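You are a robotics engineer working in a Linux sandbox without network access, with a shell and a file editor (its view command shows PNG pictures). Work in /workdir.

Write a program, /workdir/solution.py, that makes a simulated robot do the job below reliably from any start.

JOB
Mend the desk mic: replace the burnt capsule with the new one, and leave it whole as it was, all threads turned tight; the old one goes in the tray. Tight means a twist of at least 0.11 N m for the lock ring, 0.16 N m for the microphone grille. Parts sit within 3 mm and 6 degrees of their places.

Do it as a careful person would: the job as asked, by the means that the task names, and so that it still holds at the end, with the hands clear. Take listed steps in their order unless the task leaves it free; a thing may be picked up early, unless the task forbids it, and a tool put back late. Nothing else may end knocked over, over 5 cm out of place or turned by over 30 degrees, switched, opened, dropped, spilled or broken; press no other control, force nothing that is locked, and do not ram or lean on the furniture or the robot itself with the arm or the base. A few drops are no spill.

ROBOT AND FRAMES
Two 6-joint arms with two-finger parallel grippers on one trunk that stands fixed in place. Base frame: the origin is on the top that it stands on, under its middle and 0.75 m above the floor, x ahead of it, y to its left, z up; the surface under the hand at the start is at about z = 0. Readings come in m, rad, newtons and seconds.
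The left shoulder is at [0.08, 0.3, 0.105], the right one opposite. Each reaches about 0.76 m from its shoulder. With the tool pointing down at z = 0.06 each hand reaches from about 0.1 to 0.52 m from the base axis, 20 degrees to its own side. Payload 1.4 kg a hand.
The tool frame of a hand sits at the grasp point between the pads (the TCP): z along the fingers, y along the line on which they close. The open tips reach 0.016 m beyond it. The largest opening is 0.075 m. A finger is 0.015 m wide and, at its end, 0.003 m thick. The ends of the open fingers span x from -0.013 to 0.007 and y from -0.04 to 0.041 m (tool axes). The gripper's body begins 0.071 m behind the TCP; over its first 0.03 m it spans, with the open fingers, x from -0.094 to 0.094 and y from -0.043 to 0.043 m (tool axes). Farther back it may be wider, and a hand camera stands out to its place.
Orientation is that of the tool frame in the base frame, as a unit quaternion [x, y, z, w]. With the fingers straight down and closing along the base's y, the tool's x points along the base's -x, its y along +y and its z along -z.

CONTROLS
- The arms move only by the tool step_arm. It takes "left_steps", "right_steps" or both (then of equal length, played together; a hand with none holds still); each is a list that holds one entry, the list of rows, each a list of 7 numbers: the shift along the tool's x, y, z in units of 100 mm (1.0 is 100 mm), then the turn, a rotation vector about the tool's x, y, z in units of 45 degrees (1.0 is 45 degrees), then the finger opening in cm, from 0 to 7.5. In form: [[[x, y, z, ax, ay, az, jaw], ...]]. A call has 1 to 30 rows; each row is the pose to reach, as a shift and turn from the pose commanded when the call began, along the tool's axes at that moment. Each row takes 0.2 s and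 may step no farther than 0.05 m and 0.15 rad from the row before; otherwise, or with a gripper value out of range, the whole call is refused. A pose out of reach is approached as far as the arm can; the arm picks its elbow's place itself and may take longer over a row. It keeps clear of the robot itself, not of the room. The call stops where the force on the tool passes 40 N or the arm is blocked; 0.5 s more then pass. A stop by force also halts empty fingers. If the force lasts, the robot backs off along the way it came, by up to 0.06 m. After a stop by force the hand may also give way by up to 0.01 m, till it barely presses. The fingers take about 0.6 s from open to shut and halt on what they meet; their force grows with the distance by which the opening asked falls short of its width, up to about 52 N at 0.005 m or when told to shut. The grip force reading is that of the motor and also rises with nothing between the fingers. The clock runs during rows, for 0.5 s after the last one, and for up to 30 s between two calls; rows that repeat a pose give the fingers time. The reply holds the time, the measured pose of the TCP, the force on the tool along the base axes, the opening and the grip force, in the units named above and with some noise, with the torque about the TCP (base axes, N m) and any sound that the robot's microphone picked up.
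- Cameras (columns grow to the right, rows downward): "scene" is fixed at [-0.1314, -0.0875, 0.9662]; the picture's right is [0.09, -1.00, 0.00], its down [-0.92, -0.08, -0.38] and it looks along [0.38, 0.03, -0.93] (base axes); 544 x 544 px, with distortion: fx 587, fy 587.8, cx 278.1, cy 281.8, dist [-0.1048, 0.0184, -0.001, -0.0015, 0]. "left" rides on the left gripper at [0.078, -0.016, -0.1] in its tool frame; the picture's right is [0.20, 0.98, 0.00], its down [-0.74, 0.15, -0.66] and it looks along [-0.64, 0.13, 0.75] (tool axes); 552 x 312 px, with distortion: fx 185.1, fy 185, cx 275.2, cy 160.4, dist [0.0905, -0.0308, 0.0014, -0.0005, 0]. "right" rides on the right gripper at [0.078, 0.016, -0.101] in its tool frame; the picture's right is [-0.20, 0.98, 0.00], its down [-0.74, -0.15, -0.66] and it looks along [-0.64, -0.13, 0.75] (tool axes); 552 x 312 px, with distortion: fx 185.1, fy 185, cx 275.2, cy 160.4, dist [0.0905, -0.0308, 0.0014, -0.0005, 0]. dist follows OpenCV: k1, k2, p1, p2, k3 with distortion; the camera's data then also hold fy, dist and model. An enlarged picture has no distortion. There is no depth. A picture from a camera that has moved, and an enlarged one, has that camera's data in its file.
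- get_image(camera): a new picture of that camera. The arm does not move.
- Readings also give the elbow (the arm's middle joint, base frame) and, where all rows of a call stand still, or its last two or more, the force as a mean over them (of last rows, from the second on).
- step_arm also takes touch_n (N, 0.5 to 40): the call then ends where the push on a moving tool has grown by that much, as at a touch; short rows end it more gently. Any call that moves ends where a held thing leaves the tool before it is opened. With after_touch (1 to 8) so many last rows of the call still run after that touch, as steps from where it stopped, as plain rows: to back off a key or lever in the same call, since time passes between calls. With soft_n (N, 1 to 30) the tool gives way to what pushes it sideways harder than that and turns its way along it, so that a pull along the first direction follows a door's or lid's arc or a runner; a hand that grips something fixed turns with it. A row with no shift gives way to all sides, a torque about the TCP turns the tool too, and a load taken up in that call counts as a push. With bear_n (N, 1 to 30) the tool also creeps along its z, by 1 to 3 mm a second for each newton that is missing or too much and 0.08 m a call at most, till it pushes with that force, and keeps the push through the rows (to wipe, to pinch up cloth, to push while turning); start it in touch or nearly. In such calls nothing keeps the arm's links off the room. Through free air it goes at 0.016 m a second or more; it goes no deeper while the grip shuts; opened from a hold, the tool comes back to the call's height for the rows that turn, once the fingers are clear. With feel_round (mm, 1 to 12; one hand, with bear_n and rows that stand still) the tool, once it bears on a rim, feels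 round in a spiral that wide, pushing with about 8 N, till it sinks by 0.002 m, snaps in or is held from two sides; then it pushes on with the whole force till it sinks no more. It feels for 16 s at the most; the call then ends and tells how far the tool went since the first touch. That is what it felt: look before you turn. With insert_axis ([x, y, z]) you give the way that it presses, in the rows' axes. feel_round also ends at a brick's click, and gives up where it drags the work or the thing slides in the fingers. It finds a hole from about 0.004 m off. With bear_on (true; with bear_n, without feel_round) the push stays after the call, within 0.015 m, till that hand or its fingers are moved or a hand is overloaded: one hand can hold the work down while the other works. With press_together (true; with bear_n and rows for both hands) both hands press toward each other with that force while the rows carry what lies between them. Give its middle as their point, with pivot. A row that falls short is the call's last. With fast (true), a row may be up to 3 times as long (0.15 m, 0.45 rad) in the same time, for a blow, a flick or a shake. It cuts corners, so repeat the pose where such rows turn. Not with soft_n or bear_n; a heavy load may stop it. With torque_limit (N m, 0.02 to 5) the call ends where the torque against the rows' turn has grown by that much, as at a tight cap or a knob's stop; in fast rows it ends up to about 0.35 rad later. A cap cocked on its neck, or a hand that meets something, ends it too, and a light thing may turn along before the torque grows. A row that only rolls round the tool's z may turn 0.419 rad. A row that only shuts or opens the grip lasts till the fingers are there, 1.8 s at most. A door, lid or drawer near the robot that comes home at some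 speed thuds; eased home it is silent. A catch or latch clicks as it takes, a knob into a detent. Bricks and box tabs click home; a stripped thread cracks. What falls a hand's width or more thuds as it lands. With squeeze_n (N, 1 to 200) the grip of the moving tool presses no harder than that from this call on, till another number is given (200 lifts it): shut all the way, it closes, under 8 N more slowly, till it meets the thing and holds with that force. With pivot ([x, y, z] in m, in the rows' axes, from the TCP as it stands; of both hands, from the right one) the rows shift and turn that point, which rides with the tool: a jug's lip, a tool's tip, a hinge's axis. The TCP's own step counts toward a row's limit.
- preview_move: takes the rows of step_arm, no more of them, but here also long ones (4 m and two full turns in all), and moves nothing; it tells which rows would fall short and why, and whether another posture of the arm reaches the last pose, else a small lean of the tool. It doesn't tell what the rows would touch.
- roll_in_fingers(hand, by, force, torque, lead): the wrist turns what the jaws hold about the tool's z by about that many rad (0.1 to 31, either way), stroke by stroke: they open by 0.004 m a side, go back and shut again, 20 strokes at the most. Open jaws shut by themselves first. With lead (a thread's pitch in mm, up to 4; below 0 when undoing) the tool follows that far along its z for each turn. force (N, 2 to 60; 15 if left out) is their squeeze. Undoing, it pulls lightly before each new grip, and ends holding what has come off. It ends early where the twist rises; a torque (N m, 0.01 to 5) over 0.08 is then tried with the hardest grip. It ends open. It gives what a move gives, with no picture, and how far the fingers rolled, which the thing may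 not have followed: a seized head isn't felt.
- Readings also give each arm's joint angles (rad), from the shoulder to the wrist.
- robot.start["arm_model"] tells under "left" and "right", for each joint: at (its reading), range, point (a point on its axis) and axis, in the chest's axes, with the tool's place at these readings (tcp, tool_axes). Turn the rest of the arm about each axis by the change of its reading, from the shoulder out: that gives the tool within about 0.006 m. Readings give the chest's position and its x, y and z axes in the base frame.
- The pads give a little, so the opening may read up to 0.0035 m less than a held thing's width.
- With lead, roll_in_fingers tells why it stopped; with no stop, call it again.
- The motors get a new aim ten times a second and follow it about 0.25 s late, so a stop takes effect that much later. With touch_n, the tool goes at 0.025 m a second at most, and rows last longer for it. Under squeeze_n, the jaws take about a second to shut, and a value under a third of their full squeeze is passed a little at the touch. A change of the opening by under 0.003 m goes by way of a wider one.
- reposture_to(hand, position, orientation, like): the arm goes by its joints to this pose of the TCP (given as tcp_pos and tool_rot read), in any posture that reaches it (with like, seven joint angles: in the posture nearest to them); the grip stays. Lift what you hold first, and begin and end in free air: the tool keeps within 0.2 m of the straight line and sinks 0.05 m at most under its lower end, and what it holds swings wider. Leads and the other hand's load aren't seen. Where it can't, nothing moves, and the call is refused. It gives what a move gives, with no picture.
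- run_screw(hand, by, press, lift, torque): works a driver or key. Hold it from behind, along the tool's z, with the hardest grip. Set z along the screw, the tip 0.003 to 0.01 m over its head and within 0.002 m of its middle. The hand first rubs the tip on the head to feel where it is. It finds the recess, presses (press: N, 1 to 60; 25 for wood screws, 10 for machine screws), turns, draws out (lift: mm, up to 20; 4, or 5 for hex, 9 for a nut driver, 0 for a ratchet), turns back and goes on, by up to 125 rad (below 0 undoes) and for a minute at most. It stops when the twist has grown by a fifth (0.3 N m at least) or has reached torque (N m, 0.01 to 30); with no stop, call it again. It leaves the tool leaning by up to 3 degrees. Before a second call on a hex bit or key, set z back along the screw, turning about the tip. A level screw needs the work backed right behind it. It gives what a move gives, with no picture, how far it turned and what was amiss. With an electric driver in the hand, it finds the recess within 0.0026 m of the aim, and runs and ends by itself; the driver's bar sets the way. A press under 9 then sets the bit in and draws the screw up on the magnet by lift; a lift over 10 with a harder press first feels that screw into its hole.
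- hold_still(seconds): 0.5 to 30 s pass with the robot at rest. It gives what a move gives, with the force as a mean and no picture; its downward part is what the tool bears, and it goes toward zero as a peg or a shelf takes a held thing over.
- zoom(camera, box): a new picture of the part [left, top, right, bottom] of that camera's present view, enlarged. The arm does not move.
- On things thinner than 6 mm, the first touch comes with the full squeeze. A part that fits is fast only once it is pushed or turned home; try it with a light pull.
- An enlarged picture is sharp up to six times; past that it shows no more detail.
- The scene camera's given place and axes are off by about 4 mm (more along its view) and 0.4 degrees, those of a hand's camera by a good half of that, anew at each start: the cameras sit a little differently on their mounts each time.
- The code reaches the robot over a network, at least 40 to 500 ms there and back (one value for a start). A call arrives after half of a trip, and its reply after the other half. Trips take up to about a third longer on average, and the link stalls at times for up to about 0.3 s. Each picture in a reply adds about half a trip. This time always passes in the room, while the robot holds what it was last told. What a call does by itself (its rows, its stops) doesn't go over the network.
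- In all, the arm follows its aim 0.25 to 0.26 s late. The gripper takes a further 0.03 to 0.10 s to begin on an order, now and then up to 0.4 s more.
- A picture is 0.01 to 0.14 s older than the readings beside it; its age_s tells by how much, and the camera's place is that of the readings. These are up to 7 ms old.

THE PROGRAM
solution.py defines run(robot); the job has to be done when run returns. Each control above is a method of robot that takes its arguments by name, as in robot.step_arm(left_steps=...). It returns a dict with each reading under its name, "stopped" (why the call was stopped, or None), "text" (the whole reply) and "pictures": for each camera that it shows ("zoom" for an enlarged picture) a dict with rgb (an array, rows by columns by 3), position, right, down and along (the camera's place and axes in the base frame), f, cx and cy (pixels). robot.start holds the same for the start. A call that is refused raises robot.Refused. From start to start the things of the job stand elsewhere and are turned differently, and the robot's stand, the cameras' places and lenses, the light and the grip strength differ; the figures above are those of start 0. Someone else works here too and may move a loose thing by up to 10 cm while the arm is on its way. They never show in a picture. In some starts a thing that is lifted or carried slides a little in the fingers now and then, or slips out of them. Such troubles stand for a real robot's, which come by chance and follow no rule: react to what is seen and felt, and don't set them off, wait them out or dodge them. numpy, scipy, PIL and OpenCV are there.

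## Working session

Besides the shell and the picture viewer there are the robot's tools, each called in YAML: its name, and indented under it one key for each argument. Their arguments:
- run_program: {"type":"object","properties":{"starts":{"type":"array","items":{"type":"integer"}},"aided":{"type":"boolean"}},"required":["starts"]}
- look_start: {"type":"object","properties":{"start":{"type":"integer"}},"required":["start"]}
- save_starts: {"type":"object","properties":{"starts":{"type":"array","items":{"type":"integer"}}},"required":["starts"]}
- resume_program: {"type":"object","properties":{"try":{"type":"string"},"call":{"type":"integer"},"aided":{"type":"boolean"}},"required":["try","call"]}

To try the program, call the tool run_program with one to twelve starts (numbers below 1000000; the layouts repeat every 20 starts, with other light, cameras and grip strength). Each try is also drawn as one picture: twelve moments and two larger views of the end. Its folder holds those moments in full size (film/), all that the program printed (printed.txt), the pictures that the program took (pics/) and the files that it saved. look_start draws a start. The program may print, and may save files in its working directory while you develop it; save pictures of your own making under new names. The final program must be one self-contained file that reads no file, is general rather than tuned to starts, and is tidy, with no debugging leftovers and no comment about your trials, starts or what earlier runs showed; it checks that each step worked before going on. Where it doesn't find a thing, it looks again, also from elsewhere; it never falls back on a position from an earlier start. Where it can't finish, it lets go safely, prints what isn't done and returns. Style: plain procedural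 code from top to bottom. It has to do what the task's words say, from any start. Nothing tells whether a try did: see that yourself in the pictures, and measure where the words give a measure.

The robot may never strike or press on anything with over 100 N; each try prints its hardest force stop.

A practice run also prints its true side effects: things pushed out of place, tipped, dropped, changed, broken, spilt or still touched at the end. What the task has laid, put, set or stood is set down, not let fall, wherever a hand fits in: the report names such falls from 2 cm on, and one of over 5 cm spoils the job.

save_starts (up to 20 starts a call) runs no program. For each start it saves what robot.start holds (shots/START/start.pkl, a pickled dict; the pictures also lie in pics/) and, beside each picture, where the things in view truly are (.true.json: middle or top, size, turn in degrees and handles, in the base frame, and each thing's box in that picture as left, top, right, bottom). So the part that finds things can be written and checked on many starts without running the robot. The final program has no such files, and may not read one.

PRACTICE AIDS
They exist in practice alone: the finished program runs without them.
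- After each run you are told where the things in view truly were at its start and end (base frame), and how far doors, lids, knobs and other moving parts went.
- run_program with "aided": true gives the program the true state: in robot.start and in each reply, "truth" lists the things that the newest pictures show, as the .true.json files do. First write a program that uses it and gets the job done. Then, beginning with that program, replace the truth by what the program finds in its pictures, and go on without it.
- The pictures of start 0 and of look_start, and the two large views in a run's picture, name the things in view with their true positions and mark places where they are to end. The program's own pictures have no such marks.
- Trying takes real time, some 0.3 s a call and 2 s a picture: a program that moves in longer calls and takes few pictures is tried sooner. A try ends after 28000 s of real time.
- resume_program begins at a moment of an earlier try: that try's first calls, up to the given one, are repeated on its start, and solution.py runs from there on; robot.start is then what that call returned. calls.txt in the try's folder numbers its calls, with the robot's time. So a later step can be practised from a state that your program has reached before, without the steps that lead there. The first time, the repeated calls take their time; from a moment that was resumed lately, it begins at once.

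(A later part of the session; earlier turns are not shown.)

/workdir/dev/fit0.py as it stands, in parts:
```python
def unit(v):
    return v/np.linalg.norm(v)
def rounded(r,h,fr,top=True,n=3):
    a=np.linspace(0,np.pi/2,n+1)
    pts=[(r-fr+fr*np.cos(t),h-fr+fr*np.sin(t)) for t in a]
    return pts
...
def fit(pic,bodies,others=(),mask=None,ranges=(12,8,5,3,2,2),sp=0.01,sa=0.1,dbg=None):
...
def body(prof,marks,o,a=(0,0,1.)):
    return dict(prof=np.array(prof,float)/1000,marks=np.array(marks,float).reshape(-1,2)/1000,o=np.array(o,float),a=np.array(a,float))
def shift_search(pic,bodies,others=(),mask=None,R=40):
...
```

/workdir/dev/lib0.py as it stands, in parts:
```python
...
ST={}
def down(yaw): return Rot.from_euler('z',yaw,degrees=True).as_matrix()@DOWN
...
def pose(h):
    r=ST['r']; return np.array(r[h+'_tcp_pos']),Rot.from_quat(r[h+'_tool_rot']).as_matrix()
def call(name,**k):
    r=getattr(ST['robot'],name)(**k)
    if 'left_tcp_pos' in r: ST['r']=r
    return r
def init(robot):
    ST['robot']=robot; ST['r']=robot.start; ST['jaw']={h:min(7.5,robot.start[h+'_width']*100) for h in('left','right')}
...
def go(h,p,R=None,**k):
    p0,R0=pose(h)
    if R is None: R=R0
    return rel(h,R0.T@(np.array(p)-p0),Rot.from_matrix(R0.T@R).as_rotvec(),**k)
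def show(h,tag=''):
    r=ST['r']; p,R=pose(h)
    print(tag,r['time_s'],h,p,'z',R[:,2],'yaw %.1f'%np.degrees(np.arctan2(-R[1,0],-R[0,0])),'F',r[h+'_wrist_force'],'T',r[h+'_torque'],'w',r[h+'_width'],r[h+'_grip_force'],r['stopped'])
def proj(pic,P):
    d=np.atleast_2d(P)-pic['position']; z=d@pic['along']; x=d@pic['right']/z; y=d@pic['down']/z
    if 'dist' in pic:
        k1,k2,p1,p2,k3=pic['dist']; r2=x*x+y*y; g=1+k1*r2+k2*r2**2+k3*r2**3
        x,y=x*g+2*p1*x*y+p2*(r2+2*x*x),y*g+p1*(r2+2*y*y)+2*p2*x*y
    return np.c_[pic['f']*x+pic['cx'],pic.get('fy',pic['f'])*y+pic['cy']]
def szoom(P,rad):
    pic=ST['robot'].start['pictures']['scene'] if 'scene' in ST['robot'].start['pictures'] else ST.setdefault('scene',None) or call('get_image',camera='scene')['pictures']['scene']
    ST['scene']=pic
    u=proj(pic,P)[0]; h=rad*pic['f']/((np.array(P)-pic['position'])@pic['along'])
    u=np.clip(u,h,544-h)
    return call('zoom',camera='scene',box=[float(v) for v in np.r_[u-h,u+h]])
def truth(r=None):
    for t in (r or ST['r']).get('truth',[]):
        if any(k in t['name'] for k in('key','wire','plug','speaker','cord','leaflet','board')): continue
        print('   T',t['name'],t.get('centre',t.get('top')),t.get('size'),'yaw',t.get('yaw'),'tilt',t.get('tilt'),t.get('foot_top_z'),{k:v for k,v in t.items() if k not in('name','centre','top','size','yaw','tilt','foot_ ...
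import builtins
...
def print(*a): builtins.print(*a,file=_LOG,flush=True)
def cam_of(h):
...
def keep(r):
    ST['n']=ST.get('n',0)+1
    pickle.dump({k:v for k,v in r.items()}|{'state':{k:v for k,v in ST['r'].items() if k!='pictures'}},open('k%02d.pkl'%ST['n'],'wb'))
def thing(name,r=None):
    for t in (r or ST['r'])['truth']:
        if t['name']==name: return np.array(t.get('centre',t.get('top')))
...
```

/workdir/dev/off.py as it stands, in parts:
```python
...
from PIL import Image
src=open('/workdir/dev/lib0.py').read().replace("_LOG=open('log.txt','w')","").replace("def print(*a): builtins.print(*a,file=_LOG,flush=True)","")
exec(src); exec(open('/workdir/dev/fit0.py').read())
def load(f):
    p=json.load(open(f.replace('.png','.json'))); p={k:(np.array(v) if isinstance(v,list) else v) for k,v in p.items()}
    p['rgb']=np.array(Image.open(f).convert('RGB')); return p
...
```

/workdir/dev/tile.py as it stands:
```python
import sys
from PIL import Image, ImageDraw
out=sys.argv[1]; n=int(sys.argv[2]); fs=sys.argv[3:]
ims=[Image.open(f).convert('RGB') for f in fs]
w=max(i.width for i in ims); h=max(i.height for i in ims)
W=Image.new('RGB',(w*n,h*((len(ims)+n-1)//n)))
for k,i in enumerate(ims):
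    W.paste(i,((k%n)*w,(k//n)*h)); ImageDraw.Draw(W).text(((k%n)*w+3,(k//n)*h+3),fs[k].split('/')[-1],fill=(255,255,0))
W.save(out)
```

View /workdir/dev/t.png

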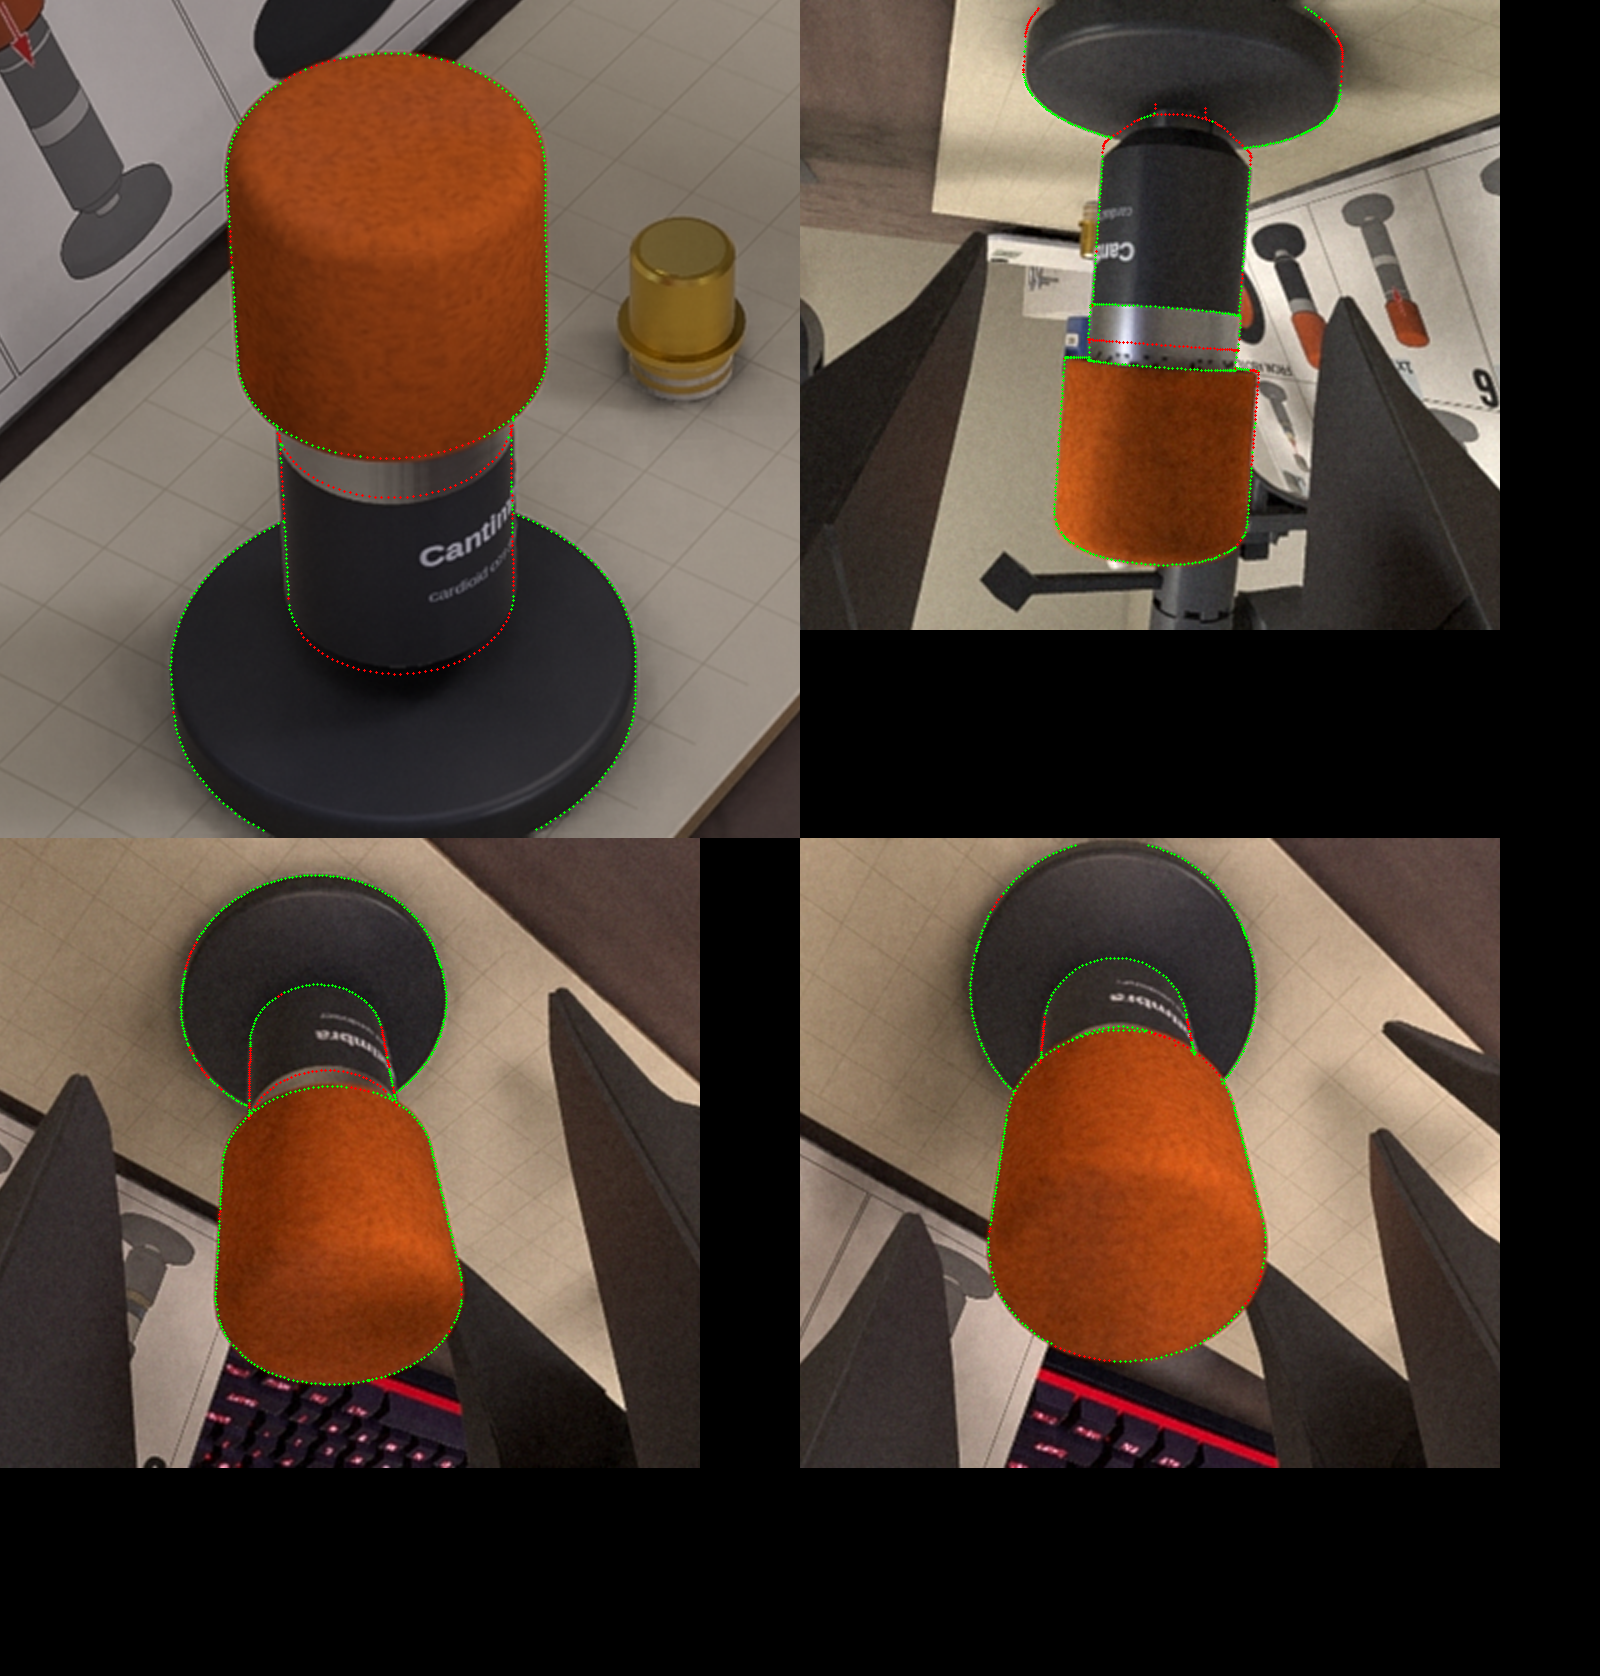

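```bash
cd /workdir; cat >> dev/lib0.py <<'EOF'
IDX=[0,1,3,4,5,6]
def fk(h,q):
    m=ST['model'][h]; R=np.eye(3); t=np.zeros(3); ax=[]; pt=[]
    for i,qi in zip(IDX,q):
        a=np.array(m['axis'][i]); a=a/np.linalg.norm(a); p=np.array(m['point'][i])
        ax.append(R@a); pt.append(R@p+t)
        Ri=Rot.from_rotvec(a*(qi-m['at'][i])).as_matrix()
        t=t+R@(p-Ri@p); R=R@Ri
    p=R@np.array(m['tcp'])+t; ax=np.array(ax)
    J=np.r_[np.cross(ax,p-np.array(pt)).T,ax.T]
    return p+np.array([0,0,.105]),R@Rot.from_matrix(np.array(m['tool_axes']).T).as_matrix(),J
def joints(h): return np.array(ST['r'][h+'_joint angles'])[IDX]
def ik(h,p,R,q):
    q=np.array(q,float)
    for i in range(30):
        p0,R0,J=fk(h,q); e=np.r_[p-p0,Rot.from_matrix(R@R0.T).as_rotvec()]
        dq=np.linalg.solve(J.T@J+1e-6*np.eye(6),J.T@e); q+=dq*min(1,.3/(abs(dq).max()+1e-12))
        if abs(dq).max()<1e-6: break
    return q
def jrows(h,q0,qs,**k):
    p0,R0,_=fk(h,q0); rows=[]
    for q in qs:
        p,R,_=fk(h,q); rows.append(list(np.r_[R0.T@(p-p0)*10,Rot.from_matrix(R0.T@R).as_rotvec()/(np.pi/4),ST['jaw'][h]]))
    return call('step_arm',**{h+'_steps':[rows]},**k)
EOF
cat > dev/e3.py <<'EOF'
def run(robot):
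    init(robot); ST['model']=robot.start['arm_model']
    h='right'
    go(h,[.27,-.33,.13],down(0),hold=2)
    qc=joints(h); out=[]
    s=np.array([1,1,1,-1,1,1])
    for st in [.008]*6+[-.004]*20+[.004]*14+[-.03,.002,.03,.002,.002,.002]:
        qn=qc+s*st
        r=jrows(h,qc,[qn]); qc=qn
        out.append(np.r_[qc,joints(h),r[h+'_tcp_pos'],fk(h,joints(h))[0],fk(h,joints(h))[2].T@np.r_[r[h+'_wrist_force'],r[h+'_torque']]])
    np.save('fr.npy',out)
EOF
cat dev/lib0.py dev/e3.py > solution.py
```

```text
(no output)
```

run_program:
  starts: [10,8]

```text
start 10: the program ran to its end; ended at 42 s after 47 calls; force stops 0; side effects: none; picture: runs/006_start10/film.png
truly, at the start (base frame, m): capsule middle [0.264, -0.3, 0.023], turned 45.0 degrees; foam windscreen middle [0.231, -0.085, 0.123], turned -90.0 degrees; microphone grille middle [0.231, -0.085, 0.111], turned -90.0 degrees; scrap tray top [0.231, 0.177, 0.01], turned -90.0 degrees; caps lock key middle [0.403, 0.265, 0.026], slid to -0.0 (shut 0.0, open 0.004); tab key middle [0.421, 0.27, 0.027], slid to -0.0 (shut 0.0, open 0.004); left shift key middle [0.385, 0.258, 0.026], slid to -0.0 (shut 0.0, open 0.004); tilde key middle [0.44, 0.277, 0.028], slid to -0.0 (shut 0.0, open 0.004); left control key middle [0.365, 0.265, 0.025], slid to -0.0 (shut 0.0, open 0.004); q key middle [0.424, 0.246, 0.027], slid to -0.0 (shut 0.0, open 0.004); one key middle [0.442, 0.258, 0.028], slid to -0.0 (shut 0.0, open 0.004); a key middle [0.406, 0.239, 0.026], slid to -0.0 (shut 0.0, open 0.004); system key middle [0.367, 0.241, 0.025], slid to -0.0 (shut 0.0, open 0.004); escape key middle [0.463, 0.28, 0.029], slid to -0.0 (shut 0.0, open 0.004); red wire middle [0.363, 0.312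, 0.012]; small speaker middle [0.383, 0.312, 0.008], turned -104.0 degrees
truly, at the end (base frame, m): capsule middle [0.264, -0.3, 0.023], turned 45.0 degrees; foam windscreen middle [0.231, -0.085, 0.123], turned -90.0 degrees; microphone grille middle [0.231, -0.085, 0.111], turned -90.0 degrees; scrap tray top [0.231, 0.177, 0.01], turned -90.0 degrees; caps lock key middle [0.403, 0.265, 0.026], slid to -0.0 (shut 0.0, open 0.004); tab key middle [0.421, 0.27, 0.027], slid to -0.0 (shut 0.0, open 0.004); left shift key middle [0.385, 0.258, 0.026], slid to -0.0 (shut 0.0, open 0.004); tilde key middle [0.44, 0.277, 0.028], slid to -0.0 (shut 0.0, open 0.004); left control key middle [0.365, 0.265, 0.025], slid to -0.0 (shut 0.0, open 0.004); q key middle [0.424, 0.246, 0.027], slid to -0.0 (shut 0.0, open 0.004); one key middle [0.442, 0.258, 0.028], slid to -0.0 (shut 0.0, open 0.004); a key middle [0.406, 0.239, 0.026], slid to -0.0 (shut 0.0, open 0.004); system key middle [0.367, 0.241, 0.025], slid to -0.0 (shut 0.0, open 0.004); escape key middle [0.463, 0.28, 0.029], slid to -0.0 (shut 0.0, open 0.004); red wire middle [0.363, 0.312, 0.012]; small speaker middle [0.383, 0.312, 0.008], turned -104.0 degrees
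truly, parts that move: caps lock key slides from 0 (shut) to 4 (open) mm: -0 at the start, -0 to -0 on the way, -0 at the end; tab key slides from 0 (shut) to 4 (open) mm: -0 at the start, -0 to -0 on the way, -0 at the end; left shift key slides from 0 (shut) to 4 (open) mm: -0 at the start, -0 to -0 on the way, -0 at the end; tilde key slides from 0 (shut) to 4 (open) mm: -0 at the start, -0 to -0 on the way, -0 at the end; left control key slides from 0 (shut) to 4 (open) mm: -0 at the start, -0 to -0 on the way, -0 at the end; q key slides from 0 (shut) to 4 (open) mm: -0 at the start, -0 to -0 on the way, -0 at the end; one key slides from 0 (shut) to 4 (open) mm: -0 at the start, -0 to -0 on the way, -0 at the end; a key slides from 0 (shut) to 4 (open) mm: -0 at the start, -0 to -0 on the way, -0 at the end

start 8: the program ran to its end; ended at 38 s after 47 calls; force stops 0; side effects: none; picture: runs/006_start8/film.png
truly, at the start (base frame, m): capsule middle [0.192, -0.413, 0.023], turned -21.0 degrees; foam windscreen middle [0.231, -0.185, 0.123], turned -90.0 degrees; microphone grille middle [0.231, -0.185, 0.111], turned -90.0 degrees; scrap tray top [0.231, 0.077, 0.01], turned -90.0 degrees; barrel plug middle [0.447, 0.322, 0.005], turned -80.0 degrees; desk mic leaflet middle [0.433, -0.297, 0.115], turned -90.0 degrees; speaker lead middle [0.425, 0.235, 0.002]; wooden plug middle [0.415, 0.225, 0.003], turned -90.0 degrees; small speaker middle [0.383, 0.212, 0.008], turned -104.0 degrees; red wire middle [0.363, 0.212, 0.012]; adapter cord middle [0.475, 0.253, 0.01]; tilde key middle [0.44, 0.177, 0.028], slid to -0.0 (shut 0.0, open 0.004); tab key middle [0.421, 0.17, 0.027], slid to -0.0 (shut 0.0, open 0.004); desk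 mic middle [0.231, -0.185, 0.051], turned -90.0 degrees; caps lock key middle [0.403, 0.165, 0.026], slid to -0.0 (shut 0.0, open 0.004); escape key middle [0.463, 0.18, 0.029], slid to -0.0 (shut 0.0, open 0.004)
truly, at the end (base frame, m): capsule middle [0.192, -0.413, 0.023], turned -21.0 degrees; foam windscreen middle [0.231, -0.185, 0.123], turned -90.0 degrees; microphone grille middle [0.231, -0.185, 0.111], turned -90.0 degrees; scrap tray top [0.231, 0.077, 0.01], turned -90.0 degrees; barrel plug middle [0.447, 0.322, 0.005], turned -80.0 degrees; speaker lead middle [0.425, 0.235, 0.002]; wooden plug middle [0.415, 0.225, 0.003], turned -90.0 degrees; small speaker middle [0.383, 0.212, 0.008], turned -104.0 degrees; red wire middle [0.363, 0.212, 0.012]; adapter cord middle [0.475, 0.253, 0.01]; tilde key middle [0.44, 0.177, 0.028], slid to -0.0 (shut 0.0, open 0.004); tab key middle [0.421, 0.17, 0.027], slid to -0.0 (shut 0.0, open 0.004); caps lock key middle [0.403, 0.165, 0.026], slid to -0.0 (shut 0.0, open 0.004); escape key middle [0.463, 0.18, 0.029], slid to -0.0 (shut 0.0, open 0.004); desk mic leaflet middle [0.433, -0.297, 0.115], turned -90.0 degrees; jack plug middle [0.39, 0.403, 0.005], turned -25.0 degrees
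truly, parts that move: tilde key slides from 0 (shut) to 4 (open) mm: -0 at the start, -0 to -0 on the way, -0 at the end; tab key slides from 0 (shut) to 4 (open) mm: -0 at the start, -0 to -0 on the way, -0 at the end; caps lock key slides from 0 (shut) to 4 (open) mm: -0 at the start, -0 to -0 on the way, -0 at the end; escape key slides from 0 (shut) to 4 (open) mm: -0 at the start, -0 to -0 on the way, -0 at the end; left control key slides from 0 (shut) to 4 (open) mm: -0 at the start, -0 to -0 on the way, -0 at the end
```

```bash
cd /workdir; python3 -c "
import numpy as np,glob
np.set_printoptions(precision=1,suppress=True,linewidth=200)
fs=sorted(glob.glob('runs/*/fr.npy'))
a,b=[np.load(f) for f in fs]
for i in range(len(a)):
    if i<26 and i%2==0 and i>12: continue
    print(i,np.round((a[i,0]-a[0,0])*1000).astype(int),np.round((a[i,:6]-a[i,6:12])*1000).astype(int),np.round((b[i,:6]-b[i,6:12])*1000).astype(int),(b[i,12:15]-b[i,15:18])*1000 if i%10==0 else '', b[i,18:] if i%5==0 else '')
"
```

```text
0 0 [ 4  8 -3 -8  4  6] [ 4  8 -2 -5  3  6] [ 0.4 -0.  -0.3] [-0.1 -0.2 -0.4 -0.1  0.1 -0.1]
1 8 [  2  16  -3 -11   2   5] [ 7 14  0 -9  2 11]  
2 16 [  4  21  -4 -16   6   8] [ 11  17   3 -10   9  17]  
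3 24 [  4  29  -8 -13   4   9] [11 22  1 -8  8 18]  
4 32 [  8  26  -4 -16   9  16] [ 10  16   4 -12   7  19]  
5 40 [  4  26  -5 -15   4  10] [11 17 -4 -5  3 13]  [-0.   0.1  0.5  0.4 -0.  -0. ]
6 36 [  0  20  -9 -13   0   6] [ 7 14 -8  1  1  9]  
7 32 [ -4  18 -13  -7  -4   3] [  5  10 -12   3  -1   5]  
8 28 [ -6  14 -17  -3  -6   1] [  1   6 -16   7  -5   3]  
9 24 [ -8  10 -21  -1  -8  -3] [ -3   2 -20  10  -9  -1]  
10 20 [ -9   9 -25   1 -10  -3] [  2  -2 -21  12  -8   2] [-0.   0.3  0.3] [-0.   0.1  0.2 -0.  -0.1  0.1]
11 16 [ -9   7 -20   2  -9  -4] [ -2   1 -23  12 -12  -2]  
12 12 [ -6   3 -17   2 -10  -3] [ -1  -3 -18  10 -13  -2]  
13 8 [ -9   8 -21   3 -10  -7] [  0   6 -20   8 -10   4]  
15 0 [-10   7 -20   2 -15 -10] [ -1  -2 -18   8 -14   1]  [ 0.1  0.2  0.4  0.1 -0.1  0.1]
17 -8 [ -7   6 -14   3 -12  -4] [  1  -2 -22   9 -14   2]  
19 -16 [ -7   8 -21   6 -12  -6] [ -3   1 -20  10 -20  -4]  
21 -24 [ -8   2 -18   2 -14  -9] [ -1   0 -25  12 -14   2]  
23 -32 [ -7   8 -21   6 -12  -7] [ -2   2 -24   8 -18  -1]  
25 -40 [ -6   0 -15   0 -15  -8] [  1   0 -16   4 -18   0]  [ 0.2  0.1  0.1 -0.1 -0.1  0.1]
26 -36 [ -2   6 -11  -4 -11  -4] [  7   5 -12   0 -10  12]  
27 -32 [ 2 10 -7 -6 -7  0] [11  8 -8 -4 -6 16]  
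28 -28 [  1  12  -3 -10  -4   1] [11 12 -4 -8 -4 15]  
29 -24 [  5  16  -4 -14   0   5] [10 16  0 -7 -2 16]  
30 -20 [  3  20  -4 -16   2   4] [12 20 -3 -7  2 20] [0.  0.1 0.2] [-0.2 -0.2 -0.4 -0.1  0.1 -0. ]
31 -16 [  7  24  -3 -17   6   8] [  7  20   1 -11   1  17]  
32 -12 [  1  24  -4 -17   5   3] [ 11  24   0 -10   5  21]  
33 -8 [  5  28  -6 -16   9   7] [10 21 -2 -9  6 14]  
34 -4 [  5  22  -2 -18   7   9] [11 20 -3 -9  6 16]  
35 0 [  4  26  -6 -14  11  10] [13 20 -2 -6 10 17]  [-0.1 -0.2 -0.1  0.2  0.  -0. ]
36 4 [  1  26  -6 -11   5   7] [12 24 -7 -5  5 17]  
37 8 [  2  25  -5 -13   4   9] [12 23 -6 -6  6 20]  
38 12 [  2  20  -3 -13   4   4] [14 27 -8 -4 10 22]  
39 16 [  6  24  -6 -12   8   8] [ 8 21 -9 -3  5 14]  
40 -14 [-12   5 -24   7 -11 -10] [ -5  -4 -20   4 -13  -1] [ 0.4 -0.1  0.1] [-0.   0.5  0.4 -0.3  0.  -0. ]
41 -12 [ -6   9 -22   7  -9  -6] [  1   7 -18   6  -7   3]  
42 18 [  5  26  -4 -12   5   5] [10 26 -3 -3  4 14]  
43 20 [  7  25  -5 -13   9   7] [ 7 23 -7 -2  2 14]  
44 22 [  9  27  -7 -13  11   9] [ 9 25 -6  0  4 16]  
45 24 [ -1  27  -7 -13   2   2] [ 9 20 -4 -4  3 17]  [-0.  -0.2 -0.3  0.  -0.  -0. ]
```

```bash
cd /workdir; cat > dev/lib1.py <<'EOF'
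SLACK=np.array([6,10,8,8,9,7])*1e-3
H='right'
def start(robot):
    init(robot); ST['model']=robot.start.get('arm_model') or pickle.loads(MODEL); ST['lag']=np.zeros(6)
def lean(p,R,pivot=0.):
    q=joints(H); c=p+R[:,2]*pivot
    for i in range(6):
        q=ik(H,p,R,q); over=q[3]-1.515
        if over<1e-3: break
        R=Rot.from_rotvec(-fk(H,q)[2][3:,3]*over*.9).as_matrix()@R; p=c-R[:,2]*pivot
    return p,R,q
def move(p,R=None,step=.02,astep=.12,hold=0,jaw=None,pivot=0.,contact=False,**k):
    if jaw is not None: ST['jaw'][H]=jaw
    pr,Rr=pose(H); q0=joints(H); pm,Rm,_=fk(H,q0)
    R=Rr if R is None else R
    d=np.array(p)-pr; w=Rot.from_matrix(R@Rm.T).as_rotvec()
    n=int(max(1,np.ceil(np.linalg.norm(d)/step),np.ceil(np.linalg.norm(w)/astep)))
    lag=ST['lag'].copy(); qs=[]; prev=q0; sure=np.zeros(6,bool)
    for i in range(1,n+1):
        q=lean(pm+d*i/n,Rot.from_rotvec(w*i/n).as_matrix()@Rm,pivot)[2]
        mv=abs(q-prev)>.0012
        lag=np.where(mv,np.sign(q-prev)*SLACK,lag); prev=np.where(mv,q,prev); sure|=mv
        qs.append(prev+lag)
    c0=q0+ST['lag']
    r=jrows(H,c0,qs+[qs[-1]]*hold,**k)
    exact=qs[-1]-joints(H)
    ST['lag']=exact if contact else np.where(abs(joints(H)-q0)>.0015,np.clip(lag,-SLACK,SLACK),np.clip(exact,-SLACK*1.3,SLACK*1.3))
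    if r['stopped']: ST['lag']=np.zeros(6)
    return r
def exact(p,R=None,tol=.0006,n=4,**k):
    R=pose(H)[1] if R is None else R
    for i in range(n):
        move(p,R,**k)
        e=np.linalg.norm(pose(H)[0]-p)
        print('    exact',i,(pose(H)[0]-p)*1000,np.degrees(Rot.from_matrix(pose(H)[1]@R.T).as_rotvec()).round(1))
        if e<tol: break
def grip(jaw,n=1,**k):
    ST['jaw'][H]=jaw
    return call('step_arm',right_steps=[[[0,0,0,0,0,0,jaw]]*n],**k)
def upright(a,yaw):
    return Rot.align_vectors([a],[[0,0,1.]])[0].as_matrix()@down(yaw)
def hlook(bodies,margin=1.25):
    pic=cam_of(H); th=np.linspace(0,2*np.pi,12); pts=[]
    for b in bodies:
        for r,h in b['prof']: pts.append(b['o']+b['a']*h+r*np.c_[np.cos(th),np.sin(th),0*th])
    u=proj(pic,np.vstack(pts)); c=(u.max(0)+u.min(0))/2; s=(u.max(0)-u.min(0))/2*margin+4
    s=min(155,max(s[1],s[0]/1.75,26)); s=np.array([s*1.75,s]); c=np.clip(c,s,[552,312]-s)
    r=call('zoom',camera=H,box=[float(v) for v in np.r_[c-s,c+s]]); keep(r)
    return r['pictures']['zoom']
def locate(bodies,tag='',R=40):
    pic=hlook(bodies); dbg=[]
    B=shift_search(pic,bodies,R=R); B,q,rms=fit(pic,B,dbg=dbg)
    cv2.imwrite('f%02d.jpg'%ST['n'],dbg[0][...,::-1])
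    print('  fit',tag,ST['n'],B[-1]['o']*1000,B[0]['a'],round(q,2),round(rms,2))
    return B
BASE=[(0,0),(46,0)]+rounded(46,12,2.5)+[(7.5,12),(7.5,23),(14,23),(22.5,30),(22.5,74),(22.4,90),(0,90)]
FOAM=[(0,0),(29,0)]+rounded(29,53,8,n=4)+[(0,53)]
GRILLE=[(0,0),(22.5,0)]+rounded(22.5,62,3,n=3)+[(0,62)]
EOF
python3 - <<'EOF'
import pickle
S=pickle.load(open('/workdir/shots/10/start.pkl','rb'))
open('/workdir/dev/lib1.py','a').write('MODEL=%r\n'%pickle.dumps(S['arm_model']))
EOF
cat > dev/e4.py <<'EOF'
def run(robot):
    start(robot)
    m=thing('foam windscreen'); m[2]=0
    yaw=45; u=np.array([np.cos(np.radians(yaw)),np.sin(np.radians(yaw)),0])
    move([.25,-.29,.165],down(20))
    move(m-u*.07+[0,0,.165],down(yaw))
    B=[body(BASE,[(22.5,74)],m+[0,0,.006]),body(FOAM,[],m+[0,0,.096])]
    B=locate(B); a=B[0]['a']; o=B[1]['o']
    exact(o+a*.05-u*.06,upright(a,yaw),n=2)
    B=locate(B,R=15); a=B[0]['a']; o=B[1]['o']
    exact(o+a*.03-u*.03,upright(a,yaw),n=1)
    exact(o+a*.019,upright(a,yaw))
    B=locate(B,R=15); a=B[0]['a']; o=B[1]['o']
    exact(o+a*.019,upright(a,yaw)); show(H,'pre')
    grip(0,squeeze_n=12); show(H,'grip'); keep(szoom(m+[0,0,.1],.12)); truth()
    for dz in(.01,.015,.028):
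        move(pose(H)[0]+a*dz,step=.005,hold=2); show(H,'lift'); truth()
    keep(szoom(m+[0,0,.1],.12)); truth()
    hlook(B)
    move(m+[-.02,-.10,.17],upright(a,20)); show(H)
    move(m+[-.02,-.10,.05],upright(a,0)); show(H)
    r=move(m+[-.02,-.10,.01],upright(a,0),step=.003,touch_n=4); show(H,'touch'); print(r['text'][:300])
    keep(szoom(m+[-.02,-.1,.05],.08)); truth()
    grip(7.5); move(pose(H)[0]+[0,0,.11]); truth()
    move(m-u*.06+[0,0,.15],upright(a,yaw))
    hlook(B); keep(szoom(m+[0,0,.08],.09)); truth()
EOF
cat dev/lib0.py dev/fit0.py dev/lib1.py dev/e4.py > solution.py
```

```text
(no output)
```

run_program:
  starts: [10]
  aided: true

```text
start 10: the program ran to its end; ended at 37 s after 32 calls; force stops 0; side effects: none; picture: runs/007_start10/film.png
truly, at the start (base frame, m): capsule middle [0.264, -0.3, 0.023], turned 45.0 degrees; foam windscreen middle [0.231, -0.085, 0.123], turned -90.0 degrees; microphone grille middle [0.231, -0.085, 0.111], turned -90.0 degrees; scrap tray top [0.231, 0.177, 0.01], turned -90.0 degrees; caps lock key middle [0.403, 0.265, 0.026], slid to -0.0 (shut 0.0, open 0.004); tab key middle [0.421, 0.27, 0.027], slid to -0.0 (shut 0.0, open 0.004); left shift key middle [0.385, 0.258, 0.026], slid to -0.0 (shut 0.0, open 0.004); tilde key middle [0.44, 0.277, 0.028], slid to -0.0 (shut 0.0, open 0.004); left control key middle [0.365, 0.265, 0.025], slid to -0.0 (shut 0.0, open 0.004); q key middle [0.424, 0.246, 0.027], slid to -0.0 (shut 0.0, open 0.004); one key middle [0.442, 0.258, 0.028], slid to -0.0 (shut 0.0, open 0.004); a key middle [0.406, 0.239, 0.026], slid to -0.0 (shut 0.0, open 0.004); system key middle [0.367, 0.241, 0.025], slid to -0.0 (shut 0.0, open 0.004);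 escape key middle [0.463, 0.28, 0.029], slid to -0.0 (shut 0.0, open 0.004); red wire middle [0.363, 0.312, 0.012]; small speaker middle [0.383, 0.312, 0.008], turned -104.0 degrees
truly, at the end (base frame, m): capsule middle [0.264, -0.3, 0.023], turned 45.0 degrees; foam windscreen middle [0.208, -0.182, 0.033], turned -136.0 degrees; microphone grille middle [0.231, -0.085, 0.111], turned -90.0 degrees; scrap tray top [0.231, 0.177, 0.01], turned -90.0 degrees; caps lock key middle [0.403, 0.265, 0.026], slid to -0.0 (shut 0.0, open 0.004); tab key middle [0.421, 0.27, 0.027], slid to -0.0 (shut 0.0, open 0.004); left shift key middle [0.385, 0.258, 0.026], slid to -0.0 (shut 0.0, open 0.004); tilde key middle [0.44, 0.277, 0.028], slid to -0.0 (shut 0.0, open 0.004); left control key middle [0.365, 0.265, 0.025], slid to -0.0 (shut 0.0, open 0.004); q key middle [0.424, 0.246, 0.027], slid to -0.0 (shut 0.0, open 0.004); one key middle [0.442, 0.258, 0.028], slid to -0.0 (shut 0.0, open 0.004); a key middle [0.406, 0.239, 0.026], slid to -0.0 (shut 0.0, open 0.004); system key middle [0.367, 0.241, 0.025], slid to -0.0 (shut 0.0, open 0.004); escape key middle [0.463, 0.28, 0.029], slid to -0.0 (shut 0.0, open 0.004); red wire middle [0.363, 0.312, 0.012]; small speaker middle [0.383, 0.312, 0.008], turned -104.0 degrees
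truly, parts that move: caps lock key slides from 0 (shut) to 4 (open) mm: -0 at the start, -0 to -0 on the way, -0 at the end; tab key slides from 0 (shut) to 4 (open) mm: -0 at the start, -0 to -0 on the way, -0 at the end; left shift key slides from 0 (shut) to 4 (open) mm: -0 at the start, -0 to -0 on the way, -0 at the end; tilde key slides from 0 (shut) to 4 (open) mm: -0 at the start, -0 to -0 on the way, -0 at the end; left control key slides from 0 (shut) to 4 (open) mm: -0 at the start, -0 to -0 on the way, -0 at the end; q key slides from 0 (shut) to 4 (open) mm: -0 at the start, -0 to -0 on the way, -0 at the end; one key slides from 0 (shut) to 4 (open) mm: -0 at the start, -0 to -0 on the way, -0 at the end; a key slides from 0 (shut) to 4 (open) mm: -0 at the start, -0 to -0 on the way, -0 at the end
```

```bash
cd /workdir; d=$(ls -d runs/* | tail -1); python3 dev/tile.py dev/t.png 3 $(ls $d/pics/*.png | grep -v 000_ | tail -6); cat $d/log.txt | grep -v -e tray -e 'T capsule' | cut -c1-170 | uniq
```

```text
  fit  1 [234.4879 -88.2079  95.8681] [-0.0087  0.0423  0.9991] 0.81 0.43
    exact 0 [-0.4283 -0.3786  0.2784] [ 0.1 -0.5  0. ]
    exact 1 [ 0.3717 -1.2786 -0.7216] [-0.4  0.4  0.1]
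  fit  2 [234.0112 -89.2075  97.1165] [-0.0085  0.0442  0.999 ] 0.86 0.53
    exact 0 [ 2.2561 -1.3064  1.7139] [ 0.2 -0.5 -0.2]
    exact 0 [-0.8503  0.367  -0.0972] [0.5 0.1 0. ]
    exact 1 [ 2.1497 -0.633  -0.2972] [-0.4 -0.3  0.3]
    exact 2 [-1.8503  1.367   0.1028] [0.1 0.5 0. ]
    exact 3 [ 1.6497 -0.633   0.0028] [-0.2 -0.4 -0.2]
  fit  3 [233.0509 -88.552   99.0252] [-0.0199  0.0333  0.9992] 0.89 0.54
    exact 0 [-2.7719  2.3197  0.2891] [ 0.1  0.  -0.2]
    exact 1 [ 1.4281 -0.9803 -1.4109] [-0.1 -0.3  0.2]
    exact 2 [-2.4719  0.9197  0.0891] [ 0.1  0.4 -0.2]
    exact 3 [3.1281 0.0197 0.9891] [ 0.3 -0.4 -0.1]
pre 15.6 right [ 0.2358 -0.0879  0.119 ] z [ 0.0267 -0.0279 -0.9993] yaw 44.9 F [-0.7, -0.5, -0.5] T [-0.02, 0.01, -0.01] w 0.0749 0.1 None
grip 17.9 right [ 0.2364 -0.0884  0.1193] z [ 0.0259 -0.0261 -0.9993] yaw 44.9 F [0.4, 0.2, -0.2] T [0.0, 0.03, 0.02] w 0.0573 8.6 None
   T foam windscreen [0.231, -0.086, 0.123] [0.058, 0.058, 0.053] yaw -90.0 tilt 0 [0.096, 0.149] 
   T microphone grille [0.231, -0.085, 0.111] [0.045, 0.045, 0.062] yaw -90.0 tilt 0 [0.08, 0.142] 
   T desk mic [0.231, -0.085, 0.051] [0.092, 0.092, 0.09] yaw -90.0 tilt 0 [0.006, 0.096] 
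lift 19.9 right [ 0.2354 -0.0872  0.1288] z [ 0.0238 -0.0313 -0.9992] yaw 45.1 F [-1.0, -1.6, -1.3] T [0.03, 0.02, 0.03] w 0.0573 8.8 None
   T foam windscreen [0.232, -0.085, 0.132] [0.058, 0.058, 0.053] yaw -90.0 tilt 0 [0.106, 0.159] 
   T microphone grille [0.231, -0.085, 0.111] [0.045, 0.045, 0.062] yaw -90.0 tilt 0 [0.08, 0.142] 
   T desk mic [0.231, -0.085, 0.051] [0.092, 0.092, 0.09] yaw -90.0 tilt 0 [0.006, 0.096] 
lift 21.8 right [ 0.2349 -0.0867  0.1427] z [ 0.0249 -0.0286 -0.9993] yaw 45.2 F [-0.4, -2.3, -1.4] T [0.05, 0.04, 0.0] w 0.0573 9.0 None
   T foam windscreen [0.231, -0.084, 0.146] [0.058, 0.058, 0.053] yaw -90.0 tilt 0 [0.12, 0.173] 
   T microphone grille [0.231, -0.085, 0.111] [0.045, 0.045, 0.062] yaw -90.0 tilt 0 [0.08, 0.142] 
   T desk mic [0.231, -0.085, 0.051] [0.092, 0.092, 0.09] yaw -90.0 tilt 0 [0.006, 0.096] 
lift 24.1 right [ 0.2351 -0.0855  0.173 ] z [ 0.0344 -0.0204 -0.9992] yaw 45.0 F [-0.2, 1.1, -0.3] T [0.03, -0.06, 0.04] w 0.0573 8.1 None
   T foam windscreen [0.231, -0.083, 0.176] [0.058, 0.058, 0.053] yaw -90.0 tilt 1 [0.149, 0.203] 
   T microphone grille [0.231, -0.085, 0.111] [0.045, 0.045, 0.062] yaw -90.0 tilt 0 [0.08, 0.142] 
   T foam windscreen [0.231, -0.083, 0.176] [0.058, 0.058, 0.053] yaw -90.0 tilt 1 [0.149, 0.203] 
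   T microphone grille [0.231, -0.085, 0.111] [0.045, 0.045, 0.062] yaw -90.0 tilt 0 [0.08, 0.142] 
 26.6 right [ 0.2102 -0.1853  0.1702] z [ 0.0137 -0.0321 -0.9994] yaw 19.8 F [0.8, 0.8, 0.7] T [0.0, -0.06, 0.03] w 0.0573 8.4 None
 28.6 right [ 0.2115 -0.1871  0.0484] z [ 0.018  -0.046  -0.9988] yaw 0.0 F [0.6, 0.6, 0.4] T [-0.05, 0.04, 0.06] w 0.0573 8.9 None
touch 31.2 right [ 0.2104 -0.1851  0.0275] z [ 0.0199 -0.036  -0.9992] yaw -0.2 F [0.0, 0.2, 1.0] T [0.01, -0.01, 0.0] w 0.0573 9.0 stopped in row 9 (right hand): the for
time_s: 31.2
left_tcp_pos: [0.3968, 0.2947, 0.1211]
left_tool_rot: [-0.002, 1.0, -0.004, -0.007]
left_wrist_force: [0.0, 0.0, 0.9]
left_torque: [0.02, -0.03, 0.02]
left_width: 0.0749
left_grip_force: 0.0
left_joint angles: [0.009, 0.44, 0.0, 1.304, 1.412, 1.56, 0.014]
left_elbow: [0.192, 0.2989, 0.3
   T foam windscreen [0.208, -0.182, 0.033] [0.058, 0.058, 0.053] yaw -136.0 tilt 1 [0.006, 0.06] 
   T microphone grille [0.231, -0.085, 0.111] [0.045, 0.045, 0.062] yaw -90.0 tilt 0 [0.08, 0.142] 
   T desk mic [0.231, -0.085, 0.051] [0.092, 0.092, 0.09] yaw -90.0 tilt 0 [0.006, 0.096] 
   T foam windscreen [0.208, -0.182, 0.033] [0.058, 0.058, 0.053] yaw -136.0 tilt 0 [0.006, 0.059] 
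   T microphone grille [0.231, -0.085, 0.111] [0.045, 0.045, 0.062] yaw -90.0 tilt 0 [0.08, 0.142] 
   T foam windscreen [0.208, -0.182, 0.033] [0.058, 0.058, 0.053] yaw -136.0 tilt 0 [0.006, 0.059] 
   T microphone grille [0.231, -0.085, 0.111] [0.045, 0.045, 0.062] yaw -90.0 tilt 0 [0.08, 0.142] 
```

View /workdir/dev/t.png

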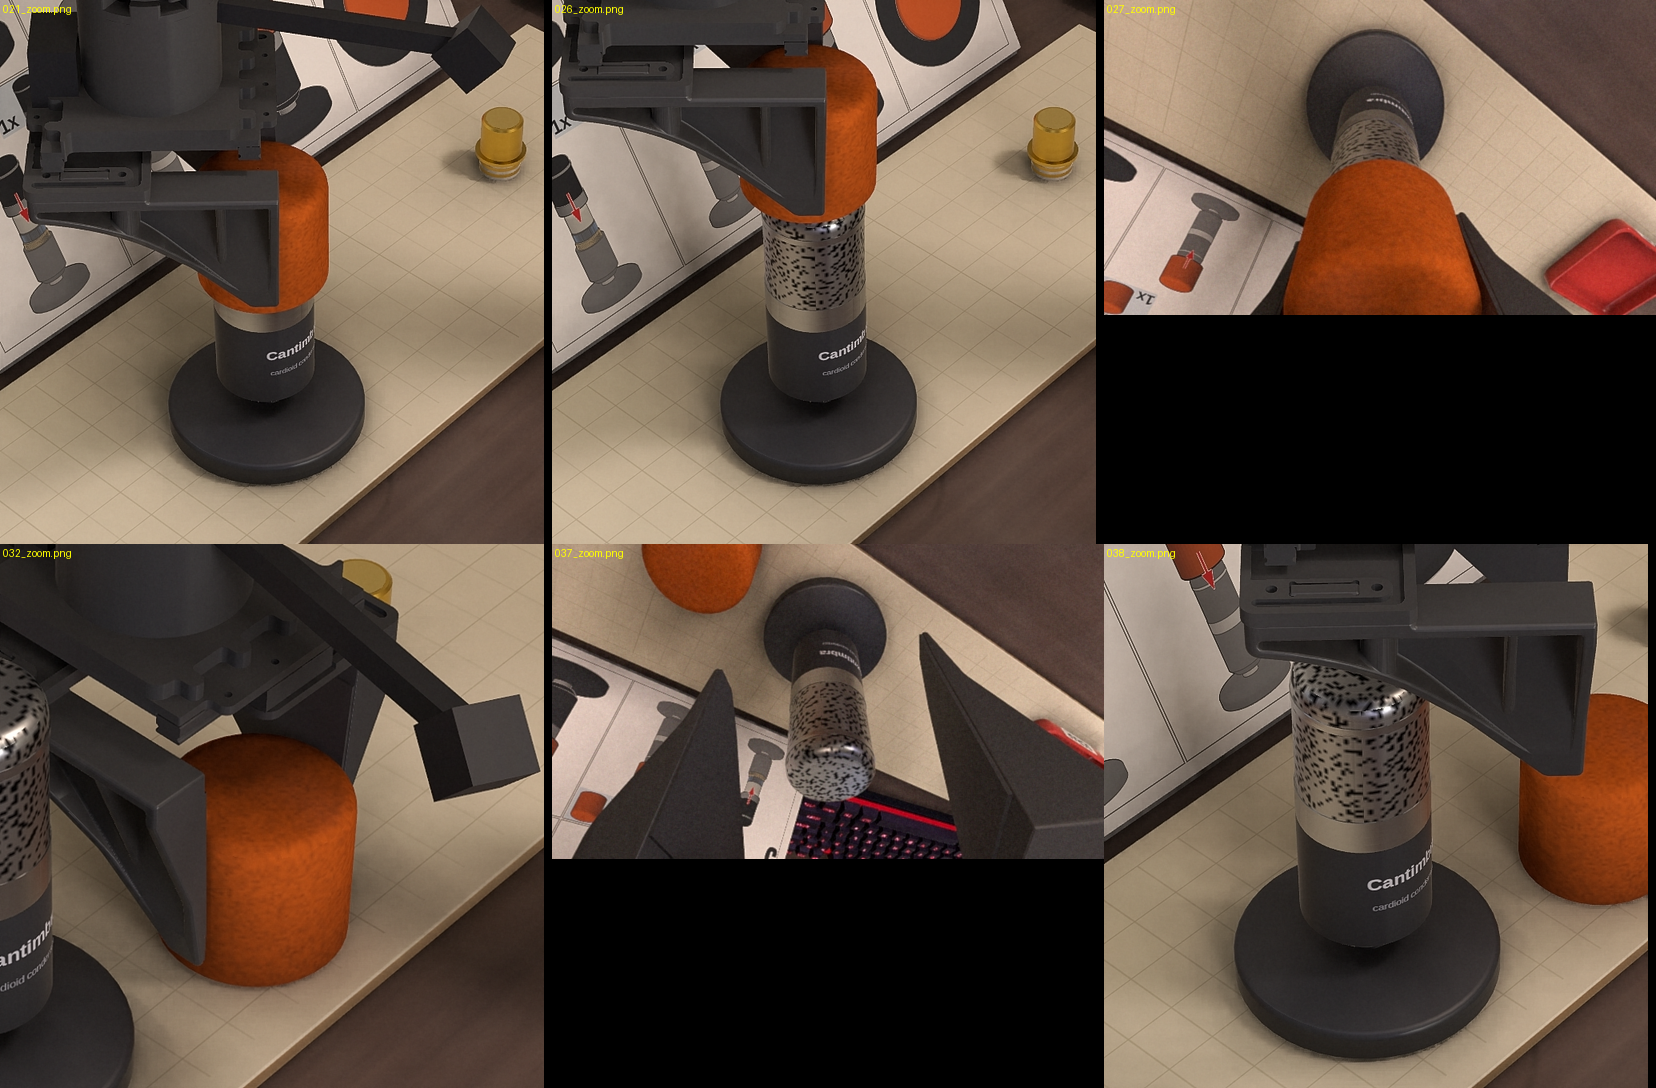

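```bash
cd /workdir; tail -3 runs/007_start10/calls.txt; python3 - <<'EOF'
s=open('/workdir/dev/lib1.py').read()
s=s.replace("def move(p,R=None,step=.02,astep=.12,hold=0,jaw=None,pivot=0.,contact=False,**k):","def move(p,R=None,step=.02,astep=.12,hold=0,jaw=None,pivot=0.,contact=False,gain=1.,rows=1,**k):")
s=s.replace("n=int(max(1,np.ceil(np.linalg.norm(d)/step),np.ceil(np.linalg.norm(w)/astep)))\n    lag=","n=int(max(1,np.ceil(np.linalg.norm(d)/step),np.ceil(np.linalg.norm(w)/astep)))\n    lag=")
s=s.replace("np.sign(q-prev)*SLACK,lag)","np.sign(q-prev)*SLACK*gain,lag)")
s=s.replace("    c0=q0+ST['lag']\n","    c0=q0+ST['lag']\n    if n<rows: qs=[c0+(qs[-1]-c0)*f for f in np.linspace(0,1,rows+1)[1:]**.6]\n")
s=s.replace("        move(p,R,**k)\n        e=","        move(p,R,**(k|(dict(rows=3,gain=.75) if i else {})))\n        e=")
s=s.replace("np.clip(lag,-SLACK,SLACK),np.clip","np.where(sure,np.sign(lag)*SLACK*.85,lag),np.clip")
open('/workdir/dev/lib1.py','w').write(s)
s=open('/workdir/dev/lib0.py').read()
s=s.replace("""        print('   T',t['name'],t.get('centre',t.get('top')),t.get('size'),'yaw',t.get('yaw'),'tilt',t.get('tilt'),t.get('foot_top_z'),{k:v for k,v in t.items() if k not in('name','centre','top','size','yaw','tilt','foot_top_z','box')} or '')""",
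"""        s=' '.join(map(str,('   T',t['name'],t.get('centre',t.get('top')),t.get('size'),'yaw',t.get('yaw'),'tilt',t.get('tilt'),t.get('foot_top_z'),{k:v for k,v in t.items() if k not in('name','centre','top','size','yaw','tilt','foot_top_z','box')} or '')))
        if ST.setdefault('seen',{}).get(t['name'])!=s and 'tray' not in s: print(s)
        ST['seen'][t['name']]=s""")
s+="""
def said(r):
    print('  said:',r['stopped'],[l for l in r['text'].split('\\n') if not l.startswith(('left','right_','chest','time'))])
"""
open('/workdir/dev/lib0.py','w').write(s)
EOF
cat > dev/e5.py <<'EOF'
def run(robot):
    start(robot)
    m=np.array([.231,-.085,0]); a=unit(np.array([-.015,.038,1]))
    yaw=45; u=np.array([np.cos(np.radians(yaw)),np.sin(np.radians(yaw)),0])
    o=np.array([.2345,-.092,.008])
    B=[body(BASE,[(22.5,74)],o,a),body(GRILLE,[],o+a*.074,a)]
    o=B[1]['o']
    exact(o+a*.022,upright(a,yaw),n=1)
    B=locate(B,R=15); a=B[0]['a']; o=B[1]['o']
    exact(o+a*.022,upright(a,yaw)); show(H,'pre')
    grip(0,squeeze_n=30); show(H,'grip'); keep(szoom(m+[0,0,.08],.12)); truth()
    for i in range(3):
        r=call('step_arm',right_steps=[[[0,0,0,0,0,-.11*j,0] for j in range(1,4)]]); show(H,'turn'); said(r)
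        hlook(B); truth()
    r=call('roll_in_fingers',hand=H,by=-6.3,force=15,lead=-1); show(H,'roll'); said(r)
    hlook(B); keep(szoom(m+[0,0,.08],.12)); truth()
EOF
cat dev/lib0.py dev/fit0.py dev/lib1.py dev/e5.py > solution.py
```

```text
30 36.4 s step_arm
31 36.6 s zoom
32 36.8 s zoom
```

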